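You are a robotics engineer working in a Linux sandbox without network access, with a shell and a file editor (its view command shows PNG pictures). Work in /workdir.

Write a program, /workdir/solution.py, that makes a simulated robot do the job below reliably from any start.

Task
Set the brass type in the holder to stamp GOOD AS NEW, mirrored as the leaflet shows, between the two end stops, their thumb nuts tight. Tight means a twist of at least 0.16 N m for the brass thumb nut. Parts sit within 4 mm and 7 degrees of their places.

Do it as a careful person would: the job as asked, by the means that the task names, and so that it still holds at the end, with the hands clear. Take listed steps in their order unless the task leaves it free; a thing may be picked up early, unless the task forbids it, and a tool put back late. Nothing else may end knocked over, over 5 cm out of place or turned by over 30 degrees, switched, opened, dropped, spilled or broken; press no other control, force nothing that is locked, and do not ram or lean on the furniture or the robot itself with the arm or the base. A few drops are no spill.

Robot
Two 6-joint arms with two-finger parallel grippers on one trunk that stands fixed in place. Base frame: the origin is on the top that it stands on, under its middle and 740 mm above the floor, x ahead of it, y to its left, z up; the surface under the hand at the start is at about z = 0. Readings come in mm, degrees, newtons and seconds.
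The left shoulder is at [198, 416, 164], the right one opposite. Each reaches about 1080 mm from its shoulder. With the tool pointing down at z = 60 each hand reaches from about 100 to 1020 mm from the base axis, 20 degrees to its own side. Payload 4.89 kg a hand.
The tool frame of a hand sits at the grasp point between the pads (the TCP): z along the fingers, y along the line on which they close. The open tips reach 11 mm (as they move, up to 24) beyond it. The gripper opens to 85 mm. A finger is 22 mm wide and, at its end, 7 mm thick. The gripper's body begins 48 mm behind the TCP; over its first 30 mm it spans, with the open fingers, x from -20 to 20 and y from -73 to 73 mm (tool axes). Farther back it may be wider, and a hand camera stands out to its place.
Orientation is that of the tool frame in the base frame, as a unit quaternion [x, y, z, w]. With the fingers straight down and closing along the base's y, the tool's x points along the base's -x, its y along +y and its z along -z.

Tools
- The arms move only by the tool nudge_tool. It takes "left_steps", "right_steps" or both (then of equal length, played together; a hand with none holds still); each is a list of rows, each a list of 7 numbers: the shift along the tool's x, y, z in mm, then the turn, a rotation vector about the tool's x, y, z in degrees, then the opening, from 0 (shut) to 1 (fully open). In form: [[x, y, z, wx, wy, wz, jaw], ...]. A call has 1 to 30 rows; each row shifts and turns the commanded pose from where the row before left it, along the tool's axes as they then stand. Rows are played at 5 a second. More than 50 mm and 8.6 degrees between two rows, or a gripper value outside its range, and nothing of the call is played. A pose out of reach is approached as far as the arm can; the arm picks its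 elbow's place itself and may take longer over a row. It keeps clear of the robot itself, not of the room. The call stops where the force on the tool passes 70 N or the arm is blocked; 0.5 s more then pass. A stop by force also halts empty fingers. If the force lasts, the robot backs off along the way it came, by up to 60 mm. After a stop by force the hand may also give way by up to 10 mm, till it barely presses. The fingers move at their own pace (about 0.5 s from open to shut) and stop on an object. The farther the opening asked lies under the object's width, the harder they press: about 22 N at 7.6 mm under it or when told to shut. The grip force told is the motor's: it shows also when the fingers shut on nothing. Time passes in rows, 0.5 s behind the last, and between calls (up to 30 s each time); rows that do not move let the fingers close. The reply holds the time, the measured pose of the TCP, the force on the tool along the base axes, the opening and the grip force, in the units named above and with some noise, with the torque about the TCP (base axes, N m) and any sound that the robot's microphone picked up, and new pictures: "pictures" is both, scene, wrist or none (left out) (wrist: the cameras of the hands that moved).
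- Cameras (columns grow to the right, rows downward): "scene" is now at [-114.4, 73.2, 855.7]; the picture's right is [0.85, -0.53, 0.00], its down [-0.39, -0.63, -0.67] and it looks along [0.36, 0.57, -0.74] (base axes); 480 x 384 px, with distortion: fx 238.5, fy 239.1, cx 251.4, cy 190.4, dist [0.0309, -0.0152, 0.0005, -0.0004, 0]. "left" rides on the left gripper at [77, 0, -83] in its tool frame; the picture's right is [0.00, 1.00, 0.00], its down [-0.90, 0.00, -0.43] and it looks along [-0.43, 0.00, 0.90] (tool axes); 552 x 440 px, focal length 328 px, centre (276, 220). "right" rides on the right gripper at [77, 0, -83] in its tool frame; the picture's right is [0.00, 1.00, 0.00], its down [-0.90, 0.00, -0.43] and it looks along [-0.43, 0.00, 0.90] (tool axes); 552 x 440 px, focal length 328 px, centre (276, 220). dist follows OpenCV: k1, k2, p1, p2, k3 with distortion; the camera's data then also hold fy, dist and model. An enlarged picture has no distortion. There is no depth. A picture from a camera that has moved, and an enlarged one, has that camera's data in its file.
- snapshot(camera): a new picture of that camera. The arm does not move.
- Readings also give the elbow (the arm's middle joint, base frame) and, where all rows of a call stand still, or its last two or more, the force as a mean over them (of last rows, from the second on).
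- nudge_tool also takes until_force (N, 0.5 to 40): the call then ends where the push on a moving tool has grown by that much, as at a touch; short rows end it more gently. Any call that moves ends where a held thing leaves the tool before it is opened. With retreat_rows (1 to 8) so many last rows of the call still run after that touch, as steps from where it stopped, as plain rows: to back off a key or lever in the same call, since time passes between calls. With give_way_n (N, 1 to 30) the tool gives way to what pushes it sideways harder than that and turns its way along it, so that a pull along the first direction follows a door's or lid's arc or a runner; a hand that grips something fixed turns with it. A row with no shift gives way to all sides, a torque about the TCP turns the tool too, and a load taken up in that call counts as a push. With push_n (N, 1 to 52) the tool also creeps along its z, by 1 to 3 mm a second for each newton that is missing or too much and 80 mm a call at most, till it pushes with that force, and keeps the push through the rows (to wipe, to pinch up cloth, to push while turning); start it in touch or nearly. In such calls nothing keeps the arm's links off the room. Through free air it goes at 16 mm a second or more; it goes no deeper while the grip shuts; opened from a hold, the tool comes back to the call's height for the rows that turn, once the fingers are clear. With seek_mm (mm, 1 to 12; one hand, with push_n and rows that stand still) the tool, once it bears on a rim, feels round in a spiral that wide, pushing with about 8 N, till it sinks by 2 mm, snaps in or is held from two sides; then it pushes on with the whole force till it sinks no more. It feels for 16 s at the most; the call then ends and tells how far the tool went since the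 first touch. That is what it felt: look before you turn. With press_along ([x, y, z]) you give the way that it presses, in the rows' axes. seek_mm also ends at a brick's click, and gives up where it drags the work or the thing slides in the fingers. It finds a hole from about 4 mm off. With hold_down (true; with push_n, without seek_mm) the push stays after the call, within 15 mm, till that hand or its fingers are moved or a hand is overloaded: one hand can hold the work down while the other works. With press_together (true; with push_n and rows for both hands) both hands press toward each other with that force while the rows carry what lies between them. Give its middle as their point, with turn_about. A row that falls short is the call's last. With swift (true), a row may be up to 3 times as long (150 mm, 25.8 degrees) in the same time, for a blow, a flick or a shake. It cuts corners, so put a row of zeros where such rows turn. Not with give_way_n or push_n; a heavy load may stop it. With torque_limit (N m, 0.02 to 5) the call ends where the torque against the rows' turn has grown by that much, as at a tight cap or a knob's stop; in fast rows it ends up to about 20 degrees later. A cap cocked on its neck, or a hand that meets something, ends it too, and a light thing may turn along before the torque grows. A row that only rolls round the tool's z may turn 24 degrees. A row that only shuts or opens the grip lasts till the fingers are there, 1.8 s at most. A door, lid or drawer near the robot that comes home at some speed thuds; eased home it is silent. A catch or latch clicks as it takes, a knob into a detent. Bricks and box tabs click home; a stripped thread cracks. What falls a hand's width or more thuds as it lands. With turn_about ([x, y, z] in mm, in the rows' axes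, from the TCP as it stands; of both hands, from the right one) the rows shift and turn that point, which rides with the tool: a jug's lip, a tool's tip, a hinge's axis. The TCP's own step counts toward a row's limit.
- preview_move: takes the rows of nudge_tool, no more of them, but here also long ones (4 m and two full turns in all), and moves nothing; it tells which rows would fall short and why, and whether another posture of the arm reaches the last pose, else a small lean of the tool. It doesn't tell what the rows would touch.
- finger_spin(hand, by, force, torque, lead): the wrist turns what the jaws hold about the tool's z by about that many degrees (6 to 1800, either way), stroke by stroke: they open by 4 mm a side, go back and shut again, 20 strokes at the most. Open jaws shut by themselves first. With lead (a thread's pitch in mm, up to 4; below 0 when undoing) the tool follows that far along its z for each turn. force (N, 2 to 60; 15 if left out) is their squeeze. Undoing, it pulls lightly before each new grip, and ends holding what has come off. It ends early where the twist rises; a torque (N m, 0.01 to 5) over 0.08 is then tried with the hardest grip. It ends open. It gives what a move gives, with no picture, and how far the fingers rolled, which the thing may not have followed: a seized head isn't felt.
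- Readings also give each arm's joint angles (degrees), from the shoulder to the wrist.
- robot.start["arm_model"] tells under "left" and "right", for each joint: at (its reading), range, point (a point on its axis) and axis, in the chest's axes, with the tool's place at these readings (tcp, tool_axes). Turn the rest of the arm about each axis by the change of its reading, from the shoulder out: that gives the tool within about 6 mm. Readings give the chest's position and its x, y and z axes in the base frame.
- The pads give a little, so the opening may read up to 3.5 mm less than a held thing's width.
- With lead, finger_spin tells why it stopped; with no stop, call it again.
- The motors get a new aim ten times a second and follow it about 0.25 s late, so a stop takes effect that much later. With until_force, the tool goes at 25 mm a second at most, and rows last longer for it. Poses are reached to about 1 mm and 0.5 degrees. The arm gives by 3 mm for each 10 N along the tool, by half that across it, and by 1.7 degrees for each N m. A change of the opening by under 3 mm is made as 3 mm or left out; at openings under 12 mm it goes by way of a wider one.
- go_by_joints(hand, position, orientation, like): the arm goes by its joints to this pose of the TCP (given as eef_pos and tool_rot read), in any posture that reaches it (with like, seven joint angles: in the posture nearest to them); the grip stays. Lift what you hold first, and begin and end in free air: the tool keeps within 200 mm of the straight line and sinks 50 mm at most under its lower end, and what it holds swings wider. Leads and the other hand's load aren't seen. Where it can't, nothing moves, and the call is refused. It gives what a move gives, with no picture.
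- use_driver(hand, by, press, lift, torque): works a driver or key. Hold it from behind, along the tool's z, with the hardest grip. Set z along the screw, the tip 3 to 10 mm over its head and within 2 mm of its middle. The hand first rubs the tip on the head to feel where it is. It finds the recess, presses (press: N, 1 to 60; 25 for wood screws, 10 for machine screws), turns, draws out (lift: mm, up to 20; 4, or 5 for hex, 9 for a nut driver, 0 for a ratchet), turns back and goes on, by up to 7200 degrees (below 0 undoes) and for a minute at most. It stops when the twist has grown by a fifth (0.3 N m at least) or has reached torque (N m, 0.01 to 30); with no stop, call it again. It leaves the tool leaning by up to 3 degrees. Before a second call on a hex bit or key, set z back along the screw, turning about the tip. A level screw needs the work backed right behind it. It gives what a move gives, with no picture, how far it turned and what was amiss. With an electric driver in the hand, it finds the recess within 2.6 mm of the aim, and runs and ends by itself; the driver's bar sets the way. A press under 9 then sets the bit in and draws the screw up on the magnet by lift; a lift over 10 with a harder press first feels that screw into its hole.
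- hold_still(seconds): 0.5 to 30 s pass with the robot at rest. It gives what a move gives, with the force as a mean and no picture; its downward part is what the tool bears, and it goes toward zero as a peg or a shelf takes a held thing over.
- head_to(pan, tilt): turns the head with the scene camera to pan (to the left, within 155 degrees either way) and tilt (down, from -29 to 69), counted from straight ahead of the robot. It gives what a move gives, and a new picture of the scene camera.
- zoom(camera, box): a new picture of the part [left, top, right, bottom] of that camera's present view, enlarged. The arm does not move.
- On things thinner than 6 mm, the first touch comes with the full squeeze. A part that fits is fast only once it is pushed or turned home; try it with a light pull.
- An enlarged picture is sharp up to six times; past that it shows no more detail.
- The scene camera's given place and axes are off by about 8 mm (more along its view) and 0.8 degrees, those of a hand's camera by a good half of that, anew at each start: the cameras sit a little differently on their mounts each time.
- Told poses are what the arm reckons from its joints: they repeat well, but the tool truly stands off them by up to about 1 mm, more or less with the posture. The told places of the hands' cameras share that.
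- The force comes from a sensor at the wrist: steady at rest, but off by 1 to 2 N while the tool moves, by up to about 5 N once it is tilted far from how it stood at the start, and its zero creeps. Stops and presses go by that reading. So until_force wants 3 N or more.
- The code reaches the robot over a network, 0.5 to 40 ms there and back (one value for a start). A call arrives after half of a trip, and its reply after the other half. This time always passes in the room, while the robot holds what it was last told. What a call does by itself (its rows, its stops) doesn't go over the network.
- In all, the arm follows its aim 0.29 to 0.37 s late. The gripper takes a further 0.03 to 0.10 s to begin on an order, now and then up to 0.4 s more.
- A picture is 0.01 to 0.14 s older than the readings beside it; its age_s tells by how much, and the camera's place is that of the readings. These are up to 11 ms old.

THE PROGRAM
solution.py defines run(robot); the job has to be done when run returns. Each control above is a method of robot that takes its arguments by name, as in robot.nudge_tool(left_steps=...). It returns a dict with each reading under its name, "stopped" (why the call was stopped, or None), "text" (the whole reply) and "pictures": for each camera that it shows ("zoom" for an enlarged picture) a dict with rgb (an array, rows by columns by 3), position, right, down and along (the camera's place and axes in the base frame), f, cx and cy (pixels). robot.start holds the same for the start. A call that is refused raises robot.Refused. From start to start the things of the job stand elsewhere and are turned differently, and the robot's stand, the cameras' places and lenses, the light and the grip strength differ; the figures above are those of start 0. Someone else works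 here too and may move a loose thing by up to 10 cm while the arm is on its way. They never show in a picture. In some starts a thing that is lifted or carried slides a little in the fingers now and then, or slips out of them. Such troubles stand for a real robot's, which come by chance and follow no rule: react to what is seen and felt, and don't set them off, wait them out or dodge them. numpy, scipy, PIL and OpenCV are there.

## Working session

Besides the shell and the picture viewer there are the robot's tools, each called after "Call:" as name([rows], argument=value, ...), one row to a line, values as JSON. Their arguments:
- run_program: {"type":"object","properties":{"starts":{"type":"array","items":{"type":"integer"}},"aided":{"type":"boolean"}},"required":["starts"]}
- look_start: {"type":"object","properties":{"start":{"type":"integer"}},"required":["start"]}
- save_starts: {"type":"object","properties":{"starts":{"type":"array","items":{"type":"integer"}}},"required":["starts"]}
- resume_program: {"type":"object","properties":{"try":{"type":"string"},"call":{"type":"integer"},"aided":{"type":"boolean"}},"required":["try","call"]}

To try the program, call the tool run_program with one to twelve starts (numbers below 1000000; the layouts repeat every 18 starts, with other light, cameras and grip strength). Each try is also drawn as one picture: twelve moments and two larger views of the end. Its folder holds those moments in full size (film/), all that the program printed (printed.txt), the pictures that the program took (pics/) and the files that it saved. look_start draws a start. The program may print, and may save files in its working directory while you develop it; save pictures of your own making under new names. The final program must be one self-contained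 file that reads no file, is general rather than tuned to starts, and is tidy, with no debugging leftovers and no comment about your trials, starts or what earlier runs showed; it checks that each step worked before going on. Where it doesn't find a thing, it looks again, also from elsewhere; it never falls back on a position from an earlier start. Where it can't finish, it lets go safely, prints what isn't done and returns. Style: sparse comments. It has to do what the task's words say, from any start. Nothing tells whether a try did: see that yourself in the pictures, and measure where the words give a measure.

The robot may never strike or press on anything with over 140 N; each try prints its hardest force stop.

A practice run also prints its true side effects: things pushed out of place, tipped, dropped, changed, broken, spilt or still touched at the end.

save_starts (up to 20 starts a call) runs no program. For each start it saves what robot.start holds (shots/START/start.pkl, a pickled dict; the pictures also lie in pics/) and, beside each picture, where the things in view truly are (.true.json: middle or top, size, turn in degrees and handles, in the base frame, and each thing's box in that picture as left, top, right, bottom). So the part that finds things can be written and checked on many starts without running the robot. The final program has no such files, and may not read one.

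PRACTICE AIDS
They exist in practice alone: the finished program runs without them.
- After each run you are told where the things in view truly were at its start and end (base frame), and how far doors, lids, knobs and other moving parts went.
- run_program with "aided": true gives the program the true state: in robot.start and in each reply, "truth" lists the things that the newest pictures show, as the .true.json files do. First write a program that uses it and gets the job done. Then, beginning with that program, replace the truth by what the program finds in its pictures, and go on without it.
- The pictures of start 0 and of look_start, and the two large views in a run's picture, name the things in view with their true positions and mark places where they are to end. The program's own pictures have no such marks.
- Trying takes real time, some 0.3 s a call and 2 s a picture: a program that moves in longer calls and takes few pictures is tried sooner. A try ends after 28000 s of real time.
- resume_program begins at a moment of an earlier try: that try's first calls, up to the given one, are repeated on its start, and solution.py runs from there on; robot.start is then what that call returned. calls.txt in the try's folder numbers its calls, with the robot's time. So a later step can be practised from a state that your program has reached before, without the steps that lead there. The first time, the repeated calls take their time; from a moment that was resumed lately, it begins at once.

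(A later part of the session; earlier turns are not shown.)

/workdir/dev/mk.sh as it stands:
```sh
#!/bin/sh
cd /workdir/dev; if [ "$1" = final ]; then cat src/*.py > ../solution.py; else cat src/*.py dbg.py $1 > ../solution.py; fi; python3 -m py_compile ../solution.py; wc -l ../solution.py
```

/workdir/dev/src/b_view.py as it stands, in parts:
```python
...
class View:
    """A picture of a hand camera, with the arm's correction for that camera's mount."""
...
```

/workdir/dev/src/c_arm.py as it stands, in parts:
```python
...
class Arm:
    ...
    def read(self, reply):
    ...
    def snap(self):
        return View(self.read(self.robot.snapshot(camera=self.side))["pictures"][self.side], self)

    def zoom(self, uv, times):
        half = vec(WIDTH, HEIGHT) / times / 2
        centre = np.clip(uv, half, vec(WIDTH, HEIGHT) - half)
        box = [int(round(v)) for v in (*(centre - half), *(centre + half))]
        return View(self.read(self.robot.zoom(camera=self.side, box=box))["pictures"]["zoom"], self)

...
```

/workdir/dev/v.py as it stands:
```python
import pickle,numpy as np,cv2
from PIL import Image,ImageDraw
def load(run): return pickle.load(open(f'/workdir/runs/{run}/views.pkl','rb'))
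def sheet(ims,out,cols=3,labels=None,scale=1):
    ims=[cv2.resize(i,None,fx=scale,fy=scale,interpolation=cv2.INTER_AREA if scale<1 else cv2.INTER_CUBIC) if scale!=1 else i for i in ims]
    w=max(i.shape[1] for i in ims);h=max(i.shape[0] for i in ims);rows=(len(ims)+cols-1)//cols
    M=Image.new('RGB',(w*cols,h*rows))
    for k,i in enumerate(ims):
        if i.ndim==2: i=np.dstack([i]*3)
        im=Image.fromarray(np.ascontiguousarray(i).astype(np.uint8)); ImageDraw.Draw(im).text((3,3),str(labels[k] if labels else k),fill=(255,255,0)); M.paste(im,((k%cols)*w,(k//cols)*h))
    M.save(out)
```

```bash
cd /workdir/dev; cat src/g_plan.py src/h_bench.py
```

```text
# ---------------------------------------------------------------- planning

LINE = ["G", "O", "O", "D", "space", "A", "S", "space", "N", "E", "W"]
TIP_HEIGHTS = {"stop": 5.8, "nut": 2.6}
TURN_OVER = (-25, 65)


def leaflet_steps():
    """Each part with its place in the holder, in the leaflet's order."""
    def end(s):
        return [Part("stop", Pose([0, s * (STUD_Y + HOLE_Y), FLOOR_Z + 5.5], rz(90 + 90 * s))),
                Part("nut", Pose([0, s * STUD_Y, FLOOR_Z + 16.5]))]

    line, y = [], 0.4 - LINE_END
    for kind in LINE:
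        _, width, height = SIZES[kind]
        line.append(Part(kind, Pose([0, y + width / 2, FLOOR_Z + height / 2])))
        y += width + 0.15
    return end(-1) + line + end(1)


def tool_at(tips, yaw, tilt, width):
    R = tool_axes(yaw, tilt)
    return Pose(tips - R[:, 2] * tip_reach(width), R)


def room(tool, opening, points):
    """The least distance between the gripper and the points."""
    points = tool.inv()(points)
    points = points[np.linalg.norm(points + [0, 0, 80], axis=1) < 150]
    return min(float(box.distance(points).min(initial=50)) for box in gripper_boxes(opening))


def above(pose):
    return pose.at_height(max(pose.p[2] + 20, CARRY_Z))


class Plan:
    """One way to take a part and put it down, in its place (final) or on the bench."""

    def __init__(self, hand, part, pick, width, opening, drop, final):
        self.arm, self.flipped = hand
        self.part, self.pick, self.drop, self.final = part, pick, drop, final
        self.width, self.opening = width, opening


class Planner:
    def __init__(self, bench):
        self.bench = bench
        self.barred = []

    def hands(self):
        """The arms and postures, the present one first."""
        right, left = self.bench.arms
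        hands = [(right, False), (left, False), (left, True)]
        return sorted(hands, key=lambda hand: hand != (self.bench.arm, self.bench.arm.flipped))

    def bar(self, arm, pose):
        self.barred.append(((arm, arm.flipped), pose))

    def reaches(self, hand, pose):
        if any(h == hand and norm(p.p - pose.p) < 12 and np.trace(p.R.T @ pose.R) > 2.95 for h, p in self.barred):
            return False
        return all(hand[0].joints(p, hand[1]) is not None for p in (pose, above(pose)))

    def clears_leaflet(self, tool, width):
        inverse = self.bench.holder.inv()
        corners = inverse(tool(np.vstack([box.corners() for box in gripper_boxes(width + 10)])))
        return (corners[:, 0] - 0.7 * corners[:, 2]).max() < max(165, inverse(tool([0, 0, 24]))[0] + 24)

    def opening_for(self, tool, width, points):
        """The opening with which the fingers get round the part, or None where they don't."""
        if not self.clears_leaflet(tool, width) or room(tool, width, points) < 0.5:
            return None
        return next((width + 2 * side for side in (6, 4.5, 3) if room(tool, width + 2 * side, points) > side / 2), None)

    def direct(self, part, place, hands):
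        """Plans that take the part straight to its place."""
        goal = part.moved(self.bench.holder * place.pose)
        width, points = part.size[0], self.bench.obstacles(part)
        tips = vec(0, 0, TIP_HEIGHTS.get(part.kind, 12.0) - part.size[2] / 2)
        if part.kind in LINE:
            tips[1] = 12.5 - part.size[1] / 2
        for hand in hands:
            plans = []
            for pose, yaw in itertools.product(part.twins(), (270,) if part.kind == "nut" else (270, 90)):
                if pose.R[2, 2] < 0.97:
                    continue
                pose = Pose([*pose.p[:2], part.ground + part.size[2] / 2], rz(pose.yaw))
                grip = tool_at(tips, yaw, 0, width)
                opening = self.opening_for(pose * grip, width, points)
                if opening is None or not self.reaches(hand, pose * grip):
                    continue
                goals = [goal.pose * Pose(R=rz(a)) for a in ((0, 180, -90, 90) if part.kind == "nut" else (0,))]
                drop = next((g * grip for g in goals if self.reaches(hand, g * grip)), None)
                if drop:
                    plans.append(Plan(hand, part.moved(pose), pose * grip, width, opening, drop, True))
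            yield from sorted(plans, key=self.cost)

    def cost(self, plan):
        yaw = yaw_tilt(plan.pick.R)[0]
        there = norm(plan.arm.pose.p[:2] - plan.pick.p[:2]) < 25 and abs(wrap(yaw_tilt(plan.arm.pose.R)[0] - yaw)) < 16
        wrist = max(abs(plan.arm.joints(p, plan.flipped)[5]) for p in (plan.pick, plan.drop))
        return -200 * there - 15 * plan.opening + wrist / 2 + abs(wrap(yaw - 180)) / 3

    def detours(self, part, place, hands):
        """Plans that put the part on a free spot of the bench, turned over by a quarter if it needs that."""
        points = self.bench.obstacles(part)
        grips = []
        for pose in part.twins():
            level = np.argsort(abs(pose.R[2]))[:2]
            for (across, along), s in itertools.product((level, level[::-1]), (1, -1)):
                side, width = s * pose.R[:, along], part.size[across]
                side = rz(heading(side))[:, 0]
                foot = vec(*pose.p[:2], part.ground)
                if part.ground >= FLOOR_Z:
                    tips = foot + UP * max(HIGH_RAIL_Z + 2 - part.ground, 3)
                    grips += [(0, tips + side * shift, side, 0, 0, width) for shift in (0, 6, -6)]
                    continue
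                if not part.upright and (pose.R[:, 2] @ side > 0.9 or pose.R[2, 2] < -0.9 and part.kind in LETTERS):
                    grips.append((0, foot + side * (11.7 - part.size[along] / 2) + UP * 6.3, side, *TURN_OVER, width))
                for tilt in (0, -20, 20):
                    tips = foot + UP * (min(5.5, part.height / 4) + 11 * np.sin(np.radians(abs(tilt))))
                    grips.append((1 + abs(tilt), tips, side, tilt, tilt, width))
        for rank in sorted({grip[0] for grip in grips}):
            for hand in hands:
                plans = []
                for _, tips, side, tilt, end_tilt, width in (g for g in grips if g[0] == rank):
                    pick = tool_at(tips, heading(side), tilt, width)
                    opening = self.opening_for(pick, width, points) if width < 40 else None
                    if opening and self.reaches(hand, pick) and all(norm(p.pick.R - pick.R) > 0.1 for p in plans):
                        plans.append(Plan(hand, part, pick, width, opening, pick, False))
                        plans[-1].end_tilt = end_tilt
                for plan in sorted(plans, key=self.cost):
                    plan.drop = self.free_drop(hand, part.moved(plan.pick.inv() * part.pose), plan.end_tilt, place)
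                    if plan.drop:
                        yield plan

    def free_drop(self, hand, held, tilt, place):
        """A pose of the tool that stands the held part on a free spot from where the job can go on."""
        for spot in self.bench.free_spots():
            points = self.bench.obstacles(held.moved(Pose(spot)))
            for yaw in (270, 90, 180, 225, 135, 315, 45, 0):
                tool = Pose(R=tool_axes(yaw, tilt))
                part = held.moved(tool * held.pose)
                shift = spot + UP * part.height / 2 - part.pose.p
                tool, part = tool.shifted(shift), part.moved(part.pose.shifted(shift))
                if self.reaches(hand, tool) and self.clears_leaflet(tool, 25) and room(tool, 40, points) > 8:
                    if place is None or not part.upright or next(self.direct(part, place, self.hands()), None):
                        return tool
        return None

    def plan(self, part, place):
        hands = self.hands()
        plan = next(itertools.chain(self.direct(part, place, hands), self.detours(part, place, hands)), None)
        if plan is None:
            raise Failed(f"no hand gets at the {part.kind} at {part.pose.p.round()}")
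        return plan


# ---------------------------------------------------------------- what is known of the bench


def overhead(x, y, z=400):
    return looking_at(vec(x, y, 0), 180, z, tilt=20, slant=20)


class Bench:
    def __init__(self, robot):
        self.arms = [Arm(robot, side) for side in ("right", "left")]
        self.holder = None
        self.parts, self.placed, self.views, self.tumbled = [], [], [], set()

    def use(self, arm, flipped=False):
        """Puts the other arm out of the way and makes this one ready."""
        for other in self.arms:
            if other is not arm and not other.parked:
                other.park()
        self.arm = arm
        fresh = arm.parked
        arm.unpark()
        if fresh and self.holder:
            x, y, _ = self.holder.p
            arm.travel(overhead(max(x, 320), min(y, 250) if arm.side == "right" else max(y, 200)), HIGH_Z)
            if not arm.calibrated:
                calibrate(arm)
        arm.set_wrist(flipped)

    def look_from(self, pose):
        """Takes whichever arm can reach the pose there. Says whether one could."""
        for arm in sorted(self.arms, key=lambda a: a is not self.arm):
            if arm.joints(pose) is not None:
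                self.use(arm)
                path = arm.find_path(pose, level=pose.p[2])
                if path:
                    arm.jaw = 1.0
                    arm.follow(path)
                    return True
        return False

    def find_holder(self):
        for x, y in itertools.product((290, 380), (150, 550, 350, -150, 800)):
            if self.look_from(overhead(x, y, 450)):
                if not self.arm.calibrated:
                    calibrate(self.arm)
                    self.look_from(overhead(x, y, 450))
                self.holder = spot_holder(self.arm.snap())
                if self.holder and self.measure_holder():
                    return
        raise Failed("the holder was not found")

    def measure_holder(self):
        self.holder = self.holder.at_height(0)
        if not self.look_from(overhead(*self.holder([30, 0, 0])[:2], 330)):
            return False
        self.holder = spot_holder(self.arm.snap()) or self.holder
        sights = []
        for s in (-1, 1):
            view = self.arm.zoom_on(self.holder([0, s * 100, 20]), 130)
            edges = in_sight(view, holder_edges(), self.holder, holder_boxes(self.holder))
            sights.append((view, edges, lambda x: (adjusted(self.holder, x), None)))
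        x, share = fit_edges(sights, np.zeros(4), [4, 4, 3, 1], (2, 1.5, 1, 0.7))
        self.holder = adjusted(self.holder, x).at_height(0)
        return share > 0.45

    def notice(self, view, expected=()):
        """Takes the loose parts in the picture into the list, and strikes those that have gone."""
        self.views = self.views[-60:] + [view]
        found = find_parts(view, self.holder, expected, self.tumbled)
        inverse = self.holder.inv()
        found = [p for p in found if abs(inverse(p.pose.p)[0]) < 320 and view.inside(p.pose.p, margin=12)
                 and all(norm(inverse(p.pose.p)[:2] - q.pose.p[:2]) > 8 or p.ground > FLOOR_Z and q.kind in LINE
                         and p.kind != q.kind for q in self.placed)]
        eye = view.camera().p
        for old in list(self.parts):
            new = min(found, key=lambda p: norm(p.pose.p[:2] - old.pose.p[:2]), default=None)
            apart = norm(new.pose.p[:2] - old.pose.p[:2]) if new else 99
            if apart < 12:
                if new.kind == old.kind and apart < 5:
                    new.eyes = old.eyes
                if new.score < old.score - 0.15:
                    found.remove(new)
                    if new.kind == old.kind and apart < 5 and all(norm(eye - e) > 80 for e in old.eyes):
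                        old.eyes = old.eyes + [eye]
                else:
                    self.parts.remove(old)
            elif view.shows(old.box.corners(6)).all():
                old.score -= 0.35
                if old.score < 0.3:
                    self.parts.remove(old)
        for new in found:
            if all(norm(eye - e) > 80 for e in new.eyes):
                new.eyes = new.eyes + [eye]
        self.parts += found
        return found

    def candidates(self, kind):
        """The likeliest first. A part far back counts only once two views agree: the leaflet shows parts too."""
        sure = [p for p in self.parts if p.kind == kind and (len(p.eyes) > 1 or self.holder.inv()(p.pose.p)[0] < 150)]
        return sorted(sure, key=lambda p: -min(p.score, 0.75) - 0.3 * min(len(p.eyes), 2))

    def survey(self, wanted, stations):
        for x, y in stations:
            if self.look_from(overhead(*self.holder([x, y, 0])[:2])):
                for uv in itertools.product((158, 394), (126, 270)):
                    self.notice(self.arm.zoom(uv, 1.75))
            if all(sum(len(p.eyes) > 1 for p in self.candidates(kind)) >= wanted.count(kind) for kind in wanted):
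                return

    def obstacles(self, apart_from):
        """Points on everything round that part which the gripper has to keep off."""
        centre = apart_from.pose.p
        boxes = [p.box for p in self.parts if p is not apart_from and 11 < norm(p.pose.p[:2] - centre[:2]) < 280]
        boxes += [Box(self.holder * p.pose, p.size) for p in self.placed]
        points = [box.skin(3) for box in boxes] + [self.holder(holder_skin())]
        for base in [arm.base for arm in self.arms] + [vec(0, 0)]:
            points += [Edges().circle([*base, z], 84, 40).points for z in range(0, 241, 15)]
        return np.vstack(points)

    def bare(self, spot):
        """Whether the latest picture of the spot shows nothing but the bench."""
        disc = spot + np.vstack([Edges().circle([0, 0, 0], r, r).points for r in (6, 12, 18, 24, 30)])
        for view in self.views[::-1]:
            if view.shows(disc).all():
                light, yellow = (sample(view.blurred(c, 2), view.project(disc)) for c in ("light", "yellow"))
                return light.min() > 4.45 and abs(yellow).max() < 0.17
        return False

    def free_spots(self):
        spots = sorted(grid(np.r_[-130:-79:25, 80:131:25], np.r_[-200:201:25], [0]), key=lambda s: norm(s - [40, 0, 0]))
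        for spot in self.holder(spots):
            if all(norm(p.pose.p[:2] - spot[:2]) > 38 + p.size.max() / 2 for p in self.parts) and self.bare(spot):
                yield spot
```

```bash
cd /workdir/dev; cat src/i_job.py dbg.py show.py lib.py
```

```text
# ---------------------------------------------------------------- the job

STATIONS = [(-30, 0), (-30, -250), (110, -250), (110, 0), (110, 250), (-30, 250)]
FAR_STATIONS = [(40, 420), (40, 125), (40, -125), (40, -420), (-130, -150), (-130, 150)]
NUT_PITCH, NUT_TORQUE = 1.0, 0.25


class Job:
    def __init__(self, robot):
        self.robot = robot
        self.bench = Bench(robot)
        self.planner = Planner(self.bench)
        self.steps = leaflet_steps()
        self.holders = {}
        self.held = self.lost_at = None

    @property
    def arm(self):
        return self.bench.arm

    @property
    def holder(self):
        """The holder as the present arm and posture last saw it."""
        return self.holders.get((self.arm.side, self.arm.flipped), self.bench.holder)

    def choose(self, kind):
        for stations in ([], STATIONS, FAR_STATIONS):
            self.bench.survey([kind], stations)
            if self.bench.candidates(kind):
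                return self.bench.candidates(kind)[0]
        raise Failed(f"no {kind} was found")

    def look_at(self, part):
        """The part as it is seen now from above it, or None."""
        self.bench.parts.remove(part)
        for span in (105, 330):
            found = self.bench.notice(self.arm.zoom_on(part.pose.p, span), [part])
            found = [p for p in found if p.kind == part.kind and p.score > 0.5]
            if found:
                seen = min(found, key=lambda p: norm(p.pose.p - part.pose.p))
                seen.eyes = seen.eyes + part.eyes
                return seen
        return None

    def fetch(self, place):
        """Finds a part for the place and takes it up. Returns the plan that it follows, or None."""
        part = self.choose(place.kind)
        plan = self.planner.plan(part, place)
        self.bench.use(plan.arm, plan.flipped)
        arm = self.arm
        path = arm.find_path(above(plan.pick))
        if not path:
            return self.planner.bar(arm, plan.pick)
        arm.jaw = 60 / 85
        arm.follow(path)
        part = self.look_at(part)
        if part is None:
            return None
        plan = self.planner.plan(part, place)
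        there = arm.pose.inv() * above(plan.pick)
        if (plan.arm, plan.flipped) != (arm, arm.flipped) or norm(there.p) > 20 or np.trace(there.R) < 2.85:
            return None
        if not arm.allows([above(plan.pick), plan.pick], plan.opening):
            return self.planner.bar(arm, plan.pick)
        onward = arm.path(plan.drop, start=above(plan.pick))
        if not onward or not arm.allows([above(plan.pick)] + onward, plan.width + 8):
            return self.planner.bar(arm, plan.drop)
        self.take(plan)
        self.bench.parts.remove(part)
        return plan

    def take(self, plan):
        arm, part, pick = self.arm, plan.part, plan.pick
        arm.jaw = max(plan.opening, 40) / 85
        arm.move(pick.shifted(UP * (part.height + 8)))
        seen = part.fitted(arm.zoom_on(part.pose.p, 60), (2, 2, 0.6, 0, 0, 3))
        if seen.score < 0.3:
            raise Failed(f"the {part.kind} has been moved")
        pick, part = pick.shifted((seen.pose.p - part.pose.p) * [1, 1, 0]), part.moved(seen.pose.at_height(part.pose.p[2]))
        arm.jaw = plan.opening / 85
        arm.move(pick.shifted(UP * (part.height + 4)), settle=1)
        if arm.move(pick, step=5, until_force=6):
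            raise Failed(f"the fingers met something beside the {part.kind}")
        if norm(arm.pose.p - pick.p) > 1.3:
            arm.move(pick, until_force=6)
        if norm(arm.pose.p - pick.p) > 1.8:
            self.planner.bar(arm, pick)
            raise Failed(f"the hand does not get down to the {part.kind}")
        arm.set_opening(0)
        if not plan.width - 4 < arm.width < plan.width + 1.2:
            arm.set_opening(plan.opening)
            raise Failed(f"the grip on the {part.kind} is wrong")
        self.held = part.moved(Pose((arm.pose.inv() * part.pose).p * [1, 0, 1], plan.pick.R.T @ plan.part.pose.R))
        self.grip_width = arm.width
        self.carry(arm.move, above(arm.pose))

    def carry(self, motion, *args, **options):
        """Makes a motion and checks that the part is still in the fingers."""
        try:
            return motion(*args, **options)
        finally:
            if self.held and self.arm.width < self.grip_width - 3:
                kind, self.held = self.held.kind, None
                self.lost_at = self.arm.pose.p
                if kind in LETTERS:
                    self.bench.tumbled.add(kind)
                raise Failed(f"the {kind} slipped out of the fingers")

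    def release(self):
        self.held = None
        self.arm.set_opening(self.grip_width + 9)

    def put_down(self, drop, place=None):
        """Stands the held part on the bench, once a new picture shows the spot free."""
        arm, held = self.arm, self.held
        for _ in range(5):
            if drop is None:
                break
            yaw, tilt = yaw_tilt(drop.R)
            spot = drop(held.pose.p) * [1, 1, 0]
            self.carry(arm.travel, Pose(spot + rz(yaw) @ [-30, 0, CARRY_Z + 15], tool_axes(yaw)))
            view = arm.snap()
            view.held = [held.box]
            self.bench.notice(view)
            if self.bench.bare(spot):
                self.carry(arm.travel, drop.shifted(UP * 12))
                self.carry(arm.move, drop.shifted(-UP * 4), step=1.2, until_force=4)
                part = held.moved(arm.pose * held.pose)
                part.eyes = [UP, -UP]
                self.bench.parts.append(part)
                self.release()
                arm.move(above(arm.pose))
                return
            drop = self.planner.free_drop((arm, arm.flipped), held, tilt, place)
        raise Failed(f"there is no free spot for the {held.kind}")

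    def refit_holder(self, view, hiding):
        holder = self.holder
        boxes = holder_boxes(holder) + hiding + [Box(holder * p.pose, p.size) for p in self.bench.placed]
        edges = in_sight(view, holder_edges(), holder, boxes)
        across = np.arange(-5, 5.1, 0.5)
        shift = across[edge_score(view, edges, holder, across[:, None] * holder.R[:, 0], 0.5).argmax()]
        sight = (view, edges, lambda x: (adjusted(holder, x), None))
        x, share = fit_edges([sight], vec(shift, 0, 0, 0), [2, 1.5, 0.7, 0.4], (2.5, 1.8, 1.2, 0.8, 0.6))
        if share < 0.35:
            raise Failed("the holder is not clearly seen")
        self.holders[self.arm.side, self.arm.flipped] = adjusted(holder, x).at_height(0)

    def refit_held(self, view):
        part = self.held.moved(view.tool * self.held.pose)
        seen = part.fitted(view, (2.5, 0.3, 1.5, 0.3, 5, 0.5), frame=view.tool.R)
        if seen.score < 0.3:
            raise Failed(f"the {part.kind} is not clearly seen in the fingers")
        self.held = seen.moved(view.tool.inv() * seen.pose)
        return seen

    def aim(self, place, drop):
        """Looks at the held part and the holder together. Returns the tool's pose that sets it, and where it looked."""
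        arm = self.arm
        inward = drop.R[:, 0] @ (self.holder([0, np.sign(place.pose.p[1]) * STUD_Y, 0]) - drop.p)
        back = 0 if place.kind in LINE else 28 - inward
        lookout = drop.shifted(UP * 42 - drop.R[:, 0] * back)
        if arm.joints(lookout, arm.flipped) is None:
            lookout = drop.shifted(UP * 42)
        self.carry(arm.travel, lookout)
        view = arm.zoom_on(arm.pose([12, 0, 35]), 95)
        seen = self.refit_held(view)
        self.refit_holder(view, [seen.box])
        goal = self.holder * place.pose
        goal = goal * Pose(R=rz(90 * round(wrap(seen.pose.yaw - goal.yaw) / 90)))
        return goal * self.held.pose.inv(), lookout

    def lower(self, tool, rise):
        """Brings the part from that far above the pose down until it bears. Returns how much too high it stands."""
        arm = self.arm
        self.carry(arm.move, tool.shifted(UP * (rise + 8)), settle=1)
        self.carry(arm.move, tool.shifted(UP * (rise + 2)))
        if rise > 4 and self.carry(arm.move, tool.shifted(UP * 2.5), step=2, settle=1, until_force=7):
            return arm.pose.p[2] - tool.p[2]
        self.carry(arm.move, tool.shifted(-UP * 4), step=0.8, until_force=4)
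        return arm.pose.p[2] - tool.p[2]

    def seek(self):
        self.carry(self.arm.play, [self.arm.pose], push_n=9, seek_mm=3)
        print('seek', self.arm.reply["stopped"])

    def set_block(self, place, drop):
        arm = self.arm
        tool, lookout = self.aim(place, drop)
        sideways = self.holder.R[:, 1] * (2.5 if place.kind in LINE else 0)
        if self.lower(tool.shifted(sideways), 23) > 2 and place.kind == "stop":
            self.seek()
        if arm.pose.p[2] > tool.p[2] + 2:
            raise Failed(f"the {place.kind} did not go down into its place")
        if place.kind in LINE:
            self.carry(arm.move, tool.at_height(arm.pose.p[2] + 0.5), step=1, until_force=4)
        self.release()
        arm.move(arm.pose.shifted(UP * 25), settle=0)
        arm.jaw = 50 / 85
        arm.move(lookout)
        return self.check(place)

    def check(self, place):
        """Says whether the part is seen in its place."""
        part = place.moved(self.holder * place.pose)
        view = self.arm.zoom_on(part.pose.p, 80)
        hiding = [Box(self.holder * p.pose, p.size - 0.5) for p in self.bench.placed] + holder_boxes(self.holder)
        seen = part.fitted(view, (1, 3, 1, 0, 0, 3), frame=self.holder.R, boxes=hiding)
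        off = part.pose.inv() * seen.pose
        return seen.score > 0.4 and norm(off.p) < 2.5 and abs(off.yaw) < 4

    def set_nut(self, place, drop):
        arm = self.arm
        tool, lookout = self.aim(place, drop)
        self.lower(tool.shifted(UP * 6), 6)
        print('nut contact', arm.pose.p[2] - tool.p[2])
        if arm.pose.p[2] > tool.p[2] + 8:
            self.seek()
        print('nut seek', arm.pose.p - tool.p)
        self.held = None
        for _ in range(4):
            reply = arm.read(self.robot.finger_spin(hand=arm.side, by=1800, force=20, torque=NUT_TORQUE, lead=NUT_PITCH))
            print(arm.pose.p - tool.p, reply["text"][reply["text"].find("fingers rolled"):].replace("\n"," "), arm.torque)
            if reply["stopped"]:
                break
        arm.jaw = 35 / 85
        arm.move(arm.pose.shifted(UP * 25), settle=0)
        arm.travel(lookout)
        return self.check(place)

    def recover(self):
        arm = self.arm
        self.carry(arm.rise, CARRY_Z)
        if self.held:
            self.put_down(self.planner.free_drop((arm, arm.flipped), self.held, yaw_tilt(arm.pose.R)[1], None))
        if self.lost_at is not None:
            x, y, _ = self.holder.inv()(self.lost_at)
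            self.lost_at = None
            for side in (-50, 50):
                self.bench.survey([], [(min(x, 110), y + side)])

    def do_step(self, place):
        for _ in range(8):
            try:
                plan = self.fetch(place)
                if plan and not plan.final:
                    self.put_down(plan.drop, place)
                elif plan:
                    if (self.set_nut if place.kind == "nut" else self.set_block)(place, plan.drop):
                        return
                    print("check failed")
                    return
            except Failed as trouble:
                print(trouble)
                for _ in range(3):
                    try:
                        self.recover()
                        break
                    except Failed as trouble:
                        print(trouble)
        raise Failed(f"the {place.kind} could not be set")

    def work(self):
        bench = self.bench
        for arm in bench.arms:
            arm.rise(HIGH_Z)
        bench.find_holder()
        bench.survey([p.kind for p in self.steps], STATIONS)
        for place in self.steps:
            self.do_step(place)
            bench.placed.append(place)
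        self.arm.rise(CARRY_Z)


def run(robot):
    Job(robot).work()


import pickle, time, traceback, sys
VIEWS=[]; LOG=open('log.txt','w'); NOW={'t':0,'step':''}
def log(*a):
    print('%4.0f'%NOW['t'],*[np.round(x,1) if isinstance(x,(np.ndarray,float)) else x for x in a],file=LOG,flush=True)
def desc(p): return '%s(%.1f,%.1f,%.1f|%.0f h%.0f s%.2f)'%(p.kind,*p.pose.p,p.pose.yaw,p.height,p.score) if p else 'None'
def pdesc(p): return '(%.1f,%.1f,%.1f|%.0f,%.1f)'%(*p.p,*yaw_tilt(p.R))
_vi=View.__init__
def vi(self,picture,arm):
    _vi(self,picture,arm); f=sys._getframe(1); names=[]
    while f: names.append(f.f_code.co_name); f=f.f_back
    tag=next((n for n in names if n in('calibrate','measure_holder','find_holder','survey','look_at','take','put_down','aim','check','look_round','inspect')),names[2])
    self.n=len(VIEWS)
    VIEWS.append(dict(jpg=cv2.imencode('.png',self.raw)[1],position=self.told.p,right=self.told.R[:,0],down=self.told.R[:,1],along=self.told.R[:,2],f=self.f,cx=self.centre[0]+.5,cy=self.centre[1]+.5,side=arm.side,w=self.opening,tag=tag,mount=arm.mount_error.copy(),white=arm.white.copy(),step=NOW['step'],t=NOW['t'],truth=NOW.get('truth')))
View.__init__=vi
_read=Arm.read
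def read(self,reply):
    NOW['t']=reply['t']
    if reply.get('stopped') and 'as much as was asked' not in reply['stopped']: log('STOP',reply['stopped'][:200])
    for k in reply:
        if 'sound' in k and reply[k]: log('SOUND',reply[k])
    return _read(self,reply)
Arm.read=read
def hook(owner,name,after):
    f=owner[name] if isinstance(owner,dict) else getattr(owner,name)
    def g(*a,**k):
        try: r=f(*a,**k)
        except Failed as e:
            if not getattr(e,'told',0): log('FAILED',name,e); e.told=1
            raise
        after(r,*a,**k); return r
    if isinstance(owner,dict): owner[name]=g
    else: setattr(owner,name,g)
def pd(p): return (p.kind,p.pose.p.copy(),p.pose.R.copy(),p.score)
def tagview(v,**k): VIEWS[v.n].update(k)
hook(globals(),'fit_mount',lambda r,v:log('mount',v[0].arm.side,np.round(r[0],2).tolist(),round(r[1],2)))
hook(globals(),'find_parts',lambda r,v,h,*a:tagview(v,found=[pd(p) for p in r],holder=(h.p,h.R),expected=[pd(p) for p in a[0]] if a else []))
hook(Bench,'measure_holder',lambda r,s:log('holder',r,s.holder.p,s.holder.yaw))
hook(Bench,'survey',lambda r,s,w,st:st and log('survey',*[desc(p)+'%d'%len(p.eyes) for p in s.parts]))
hook(Arm,'park',lambda r,s:log('parked',s.side))
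hook(Planner,'bar',lambda r,s,a,p:log('bar',a.side,pdesc(p)))
hook(Planner,'plan',lambda r,s,*a:log('plan',r.arm.side,'F'*r.flipped,pdesc(r.pick),r.opening,'->',pdesc(r.drop),'' if r.final else 'DETOUR'))
hook(Job,'look_at',lambda r,s,p:log('look v%d'%(len(VIEWS)-1),desc(p),'->',desc(r)))
hook(Job,'take',lambda r,s,p:(log('took v%d'%(len(VIEWS)-1),s.grip_width,s.held.pose.p,'s%.2f'%NOW['fit'].score,NOW['x'][:3]),VIEWS[-1].update(found=[pd(NOW['fit'])])))
hook(Job,'lower',lambda r,s,t,h:log('lower',r,s.arm.pose.p-t.p,s.arm.force))
hook(Job,'release',lambda r,s:log('released',pdesc(s.arm.pose)))
hook(Job,'refit_holder',lambda r,s,v,h:(log('holder v%d'%v.n,s.holder.p,round(s.holder.yaw,2),'share %.2f'%NOW['share'],NOW['x']),tagview(v,holder=(s.holder.p,s.holder.R))))
hook(Job,'refit_held',lambda r,s,v:(log('held',s.held.pose.p,'s%.2f'%r.score,NOW['x']),tagview(v,found=[pd(r)])))
hook(Job,'check',lambda r,s,p:(log('check v%d'%(len(VIEWS)-1),r,desc(NOW['fit']),NOW['x']),VIEWS[-1].update(found=[pd(NOW['fit'])],holder=(s.holder.p,s.holder.R))))
hook(globals(),'fit_edges',lambda r,*a:NOW.update(share=r[1],x=r[0]))
hook(Part,'fitted',lambda r,*a,**k:NOW.update(fit=r))
hook(Arm,'move',lambda r,s,g,*a,**k:(g.p[2]<85 and 'M' in FLAGS) and log('   move',np.round(s.pose.p-g.p,1).tolist(),round(g.p[2],1),bool(r),s.force))
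FLAGS='M'
_do=Job.do_step
def do(self,place):
    NOW['step']='%d%s'%(self.steps.index(place),place.kind); log('== step',NOW['step']); return _do(self,place)
Job.do_step=do
_print=print
def print(*a,**k):
    if 'file' in k: return _print(*a,**k)
    log('PRINT',*a)
_run=run
def run(robot):
    t=time.time()
    try: _run(robot)
    except BaseException: _print(traceback.format_exc()[-100:]); log(traceback.format_exc())
    finally: pickle.dump(VIEWS,open('views.pkl','wb')); log('end real',time.time()-t,len(VIEWS))
from lib import *
import sys
run=sys.argv[1]; only=[int(a) if a.isdigit() else a for a in sys.argv[4:]]
V=views(run,only); ims=[]
for v in V:
    im=overlay(v,v.found)
    if v.holder and v.tag in('aim',): draw(v,v.holder(in_sight(v,holder_edges(),v.holder,holder_boxes(v.holder)).points),im,(255,0,255))
    ims.append(im)
sheet(ims,'m1.png',int(sys.argv[2]),['%d %s %s'%(v.n,v.tag,v.d['step']) for v in V],float(sys.argv[3]))
import glob,pickle,json
exec(''.join(open(f).read() for f in sorted(glob.glob('/workdir/dev/src/*.py'))))
from v import sheet
class FakeArm:
    def __init__(s,side='left'): s.side=side; s.mount_error=np.zeros(6); s.white=np.ones(3,np.float32); s.width=85
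def views(run,only=None):
    V=pickle.load(open(glob.glob(f'/workdir/runs/{run}*/views.pkl')[0],'rb')); out=[]
    for i,v in enumerate(V):
        if only and not (v['tag'] in only or i in only): continue
        if 'jpg' in v: v['rgb']=cv2.imdecode(v['jpg'],1)
        a=FakeArm(v['side']); a.width=v['w']; a.mount_error=v['mount']; a.white=v['white']; a.pose=Pose(v['position'],np.column_stack([v[k] for k in('right','down','along')]))*MOUNT.inv(); w=View(v,a); w.d=v; w.tag=v['tag']; w.n=i; out.append(w)
        w.holder=Pose(*v['holder']) if 'holder' in v else None
        w.found=[Part(k,Pose(p,R),s) for k,p,R,s in v.get('found',[])]; w.expected=[Part(k,Pose(p,R),s) for k,p,R,s in v.get('expected',[])]
    return out
def draw(view,P,im=None,col=(0,255,0),k=1):
    im=cv2.resize(view.raw,None,fx=k,fy=k,interpolation=cv2.INTER_CUBIC) if im is None else im
    for u in (view.project(P)+.5)*k:
        if abs(u).max()<5000: cv2.circle(im,(int(u[0]),int(u[1])),1 if k>1 else 0,col,-1)
    return im

def overlay(v,parts,k=1):
    im=cv2.resize(v.raw,None,fx=k,fy=k,interpolation=cv2.INTER_CUBIC)
    for p in parts:
        draw(v,p.pose(p.edges(v).points),im,k=k); u=(v.project(p.pose.p)*k).astype(int)
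        cv2.putText(im,'%s %.2f'%(p.kind,p.score),(int(u[0])-20,int(u[1])-15),0,.4,(255,0,0),1)
    return im
def desc(p): return '%s(%.0f,%.0f,%.1f|%.0f h%.0f s%.2f)'%(p.kind,*p.pose.p,p.pose.yaw,p.height,p.score)
```

```bash
cd /workdir/dev; python3 - <<'E'
s=open('src/c_arm.py').read()
s=s.replace('View(self.read(self.robot.snapshot(camera=self.side))["pictures"][self.side], self)','View(self.robot.snapshot(camera=self.side)["pictures"][self.side], self)')
s=s.replace('View(self.read(self.robot.zoom(camera=self.side, box=box))["pictures"]["zoom"], self)','View(self.robot.zoom(camera=self.side, box=box)["pictures"]["zoom"], self)')
open('src/c_arm.py','w').write(s)
E
./mk.sh
```

```text
1665 ../solution.py
```

Call:
run_program(starts=[8,3,4,11])

```text
start 8: the program ran to its end; ended at 607 s after 380 calls; force stops 0; side effects: none; picture: runs/012_start8/film.png
truly, at the start (base frame, mm): letter g type middle [315.0, 336.0, 20.0], turned -93.0 degrees; letter o type middle [235.0, -172.0, 20.0], turned -100.0 degrees; letter o type middle [372.0, 386.0, 20.0], turned -93.0 degrees; letter d type middle [297.0, -129.0, 20.0], turned -100.0 degrees; blank type space middle [119.0, 250.0, 10.0], turned -124.0 degrees; letter a type middle [264.0, 393.0, 20.0], turned -93.0 degrees; letter s type middle [341.0, -191.0, 20.0], turned -100.0 degrees; blank type space middle [330.0, 98.0, 10.0], turned -71.0 degrees; letter n type middle [261.0, 339.0, 20.0], turned -93.0 degrees; letter e type middle [288.0, -182.0, 20.0], turned -100.0 degrees; letter w type middle [305.0, 403.0, 20.0], turned 138.0 degrees; black end stop middle [427.0, -2.0, 6.0], turned -112.0 degrees; black end stop middle [419.0, 176.0, 6.0], turned 100.0 degrees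; brass thumb nut middle [356.0, 180.0, 6.0], turned -10.0 degrees; brass thumb nut middle [406.0, 119.0, 6.0], turned -77.0 degrees; leaflet middle [585.0, 139.0, 133.0], turned -90.0 degrees
truly, at the end (base frame, mm): 
ep
    raise Failed(f"the {place.kind} could not be set")
<run_path>.Failed: the A could not be set

start 3: the program ran to its end; ended at 552 s after 336 calls; force stops 0; side effects: none; picture: runs/012_start3/film.png
truly, at the start (base frame, mm): letter g type middle [255.0, 364.0, 20.0], turned -76.0 degrees; letter o type middle [147.0, -181.0, 20.0], turned -95.0 degrees; letter o type middle [303.0, 420.0, 20.0], turned -99.0 degrees; letter d type middle [206.0, -132.0, 20.0], turned -95.0 degrees; blank type space middle [462.0, 65.0, 10.0], turned -164.0 degrees; letter s type middle [255.0, -190.0, 20.0], turned -95.0 degrees; blank type space middle [164.0, 112.0, 10.0], turned -31.0 degrees; letter n type middle [205.0, 390.0, 20.0], turned -179.0 degrees; letter e type middle [201.0, -185.0, 20.0], turned -95.0 degrees; letter w type middle [250.0, 429.0, 20.0], turned -99.0 degrees; black end stop middle [416.0, -4.0, 6.0], turned -111.0 degrees; black end stop middle [379.0, 224.0, 6.0], turned 75.0 degrees; brass thumb nut middle [398.0, 77.0, 6.0], turned -88.0 degrees; brass thumb nut middle [360.0, 136.0, 6.0], turned -117.0 degrees; leaflet middle [585.0, 121.0, 133.0], turned -90.0 degrees; letter l type middle [313.0, -141.0, 20.0], turned -95.0 degrees
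truly, at the end (base frame, mm): letter g type middle [259.0, 14.0, 34.0], turned -90.0 degrees; letter o type middle [259.0, 34.0, 34.0], turned -90.0 degrees; letter o type middle [259.0, 54.0, 34.0], turned -90.0 degrees; letter d type middle [259.0, 73.0, 34.0], turned -90.0 degrees; blank type space middle [462.0, 65.0, 10.0], turned -164.0 degrees; letter a type middle [339.0, 77.0, 12.0], turned -180.0 degrees; letter s type middle [255.0, -190.0, 20.0], turned -95.0 degrees; blank type space middle [259.0, 88.0, 32.0], turned 90.0 degrees; letter n type middle [205.0, 390.0, 20.0], turned -179.0 degrees; letter e type middle [201.0, -185.0, 20.0], turned -95.0 degrees; letter w type middle [250.0, 429.0, 20.0], turned -99.0 degrees; black end stop middle [259.0, -20.0, 27.0], turned -90.0 degrees; black end stop middle [379.0, 224.0, 6.0], turned 75.0 degrees; brass thumb nut middle [259.0, -33.0, 38.0], turned -6.0 degrees; brass thumb nut middle [360.0, 136.0, 6.0], turned -117.0 degrees; letter l type middle [313.0, -141.0, 20.0], turned -95.0 degrees
ep
    raise Failed(f"the {place.kind} could not be set")
<run_path>.Failed: the A could not be set

start 4: the program ran to its end; ended at 586 s after 366 calls; force stops 0; side effects: none; picture: runs/012_start4/film.png
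truly, at the start (base frame, mm): letter g type middle [245.0, 352.0, 20.0], turned -124.0 degrees; letter o type middle [209.0, -161.0, 20.0], turned 130.0 degrees; letter o type middle [306.0, 427.0, 20.0], turned -88.0 degrees; letter d type middle [254.0, -96.0, 20.0], turned -87.0 degrees; blank type space middle [434.0, 493.0, 10.0], turned 159.0 degrees; letter s type middle [311.0, -147.0, 20.0], turned -87.0 degrees; blank type space middle [201.0, 67.0, 10.0], turned -31.0 degrees; letter e type middle [257.0, -149.0, 20.0], turned -87.0 degrees; letter w type middle [252.0, 424.0, 20.0], turned -88.0 degrees; black end stop middle [416.0, 25.0, 6.0], turned -88.0 degrees; black end stop middle [390.0, 282.0, 6.0], turned 138.0 degrees; brass thumb nut middle [399.0, 120.0, 6.0], turned -21.0 degrees; brass thumb nut middle [405.0, 221.0, 6.0], turned 14.0 degrees; leaflet middle [549.0, 249.0, 133.0], turned -90.0 degrees; letter l type middle [362.0, -90.0, 20.0], turned -87.0 degrees; dark heel lift middle [369.0, -244.0, 5.0], turned -80.0 degrees
truly, at the end (base frame, mm): letter g type middle [309.0, 64.0, 34.0], turned -90.0 degrees; letter o type middle [309.0, 104.0, 34.0], turned -90.0 degrees; letter o type middle [309.0, 84.0, 34.0], turned -90.0 degrees; letter d type middle [309.0, 123.0, 34.0], turned -90.0 degrees; blank type space middle [309.0, 139.0, 32.0], turned 90.0 degrees; letter a type middle [309.0, 153.0, 34.0], turned -90.0 degrees; letter s type middle [309.0, 169.0, 34.0], turned -90.0 degrees; blank type space middle [309.0, 182.0, 32.0], turned 90.0 degrees; letter n type middle [201.0, 368.0, 20.0], turned -88.0 degrees; letter w type middle [252.0, 424.0, 20.0], turned -88.0 degrees; black end stop middle [309.0, 30.0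, 27.0], turned -90.0 degrees; black end stop middle [390.0, 282.0, 6.0], turned 138.0 degrees; brass thumb nut middle [309.0, 17.0, 38.0], turned 66.0 degrees; brass thumb nut middle [405.0, 221.0, 6.0], turned 14.0 degrees; letter i type middle [308.0, 373.0, 20.0], turned -88.0 degrees; type board middle [280.0, 398.0, 6.0], turned -88.0 degrees
ep
    raise Failed(f"the {place.kind} could not be set")
<run_path>.Failed: the N could not be set

start 11: the program ran to its end; ended at 662 s after 453 calls; force stops 0; side effects: none; picture: runs/012_start11/film.png
truly, at the start (base frame, mm): letter g type middle [245.0, 353.0, 20.0], turned -89.0 degrees; letter o type middle [254.0, -189.0, 20.0], turned -95.0 degrees; letter o type middle [298.0, 408.0, 20.0], turned -89.0 degrees; letter d type middle [316.0, -153.0, 20.0], turned -42.0 degrees; blank type space middle [414.0, 110.0, 10.0], turned 29.0 degrees; letter a type middle [203.0, 421.0, 20.0], turned -118.0 degrees; letter s type middle [362.0, -197.0, 20.0], turned -95.0 degrees; blank type space middle [432.0, 25.0, 10.0], turned -69.0 degrees; letter n type middle [191.0, 352.0, 20.0], turned -89.0 degrees; letter e type middle [308.0, -193.0, 20.0], turned -95.0 degrees; letter w type middle [244.0, 407.0, 20.0], turned -89.0 degrees; black end stop middle [397.0, 10.0, 6.0], turned 87.0 degrees; black end stop middle [364.0, 222.0, 6.0], turned 97.0 degrees; brass thumb nut middle [335.0, 58.0, 6.0], turned -111.0 degrees; brass thumb nut middle [342.0, 161.0, 6.0], turned -70.0 degrees; leaflet middle [583.0, 100.0, 133.0], turned -90.0 degrees
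truly, at the end (base frame, mm): letter g type middle [259.0, 14.0, 34.0], turned -90.0 degrees; letter o type middle [259.0, 34.0, 34.0], turned -90.0 degrees; letter o type middle [259.0, 54.0, 34.0], turned -90.0 degrees; letter d type middle [259.0, 74.0, 34.0], turned -90.0 degrees; blank type space middle [259.0, 132.0, 32.0], turned 90.0 degrees; letter a type middle [259.0, 103.0, 34.0], turned -90.0 degrees; letter s type middle [259.0, 119.0, 34.0], turned -90.0 degrees; blank type space middle [259.0, 89.0, 32.0], turned -90.0 degrees; letter n type middle [191.0, 352.0, 20.0], turned -89.0 degrees; letter w type middle [244.0, 407.0, 20.0], turned -89.0 degrees; black end stop middle [319.0, 48.0, 6.0], turned 78.0 degrees; black end stop middle [259.0, -20.0, 28.0], turned -90.0 degrees; brass thumb nut middle [259.0, -33.0, 38.0], turned -36.0 degrees; brass thumb nut middle [342.0, 161.0, 6.0], turned -70.0 degrees; letter i type middle [299.0, 354.0, 20.0], turned -89.0 degrees; type board middle [272.0, 380.0, 6.0], turned -89.0 degrees
ep
    raise Failed(f"the {place.kind} could not be set")
<run_path>.Failed: the N could not be set
```

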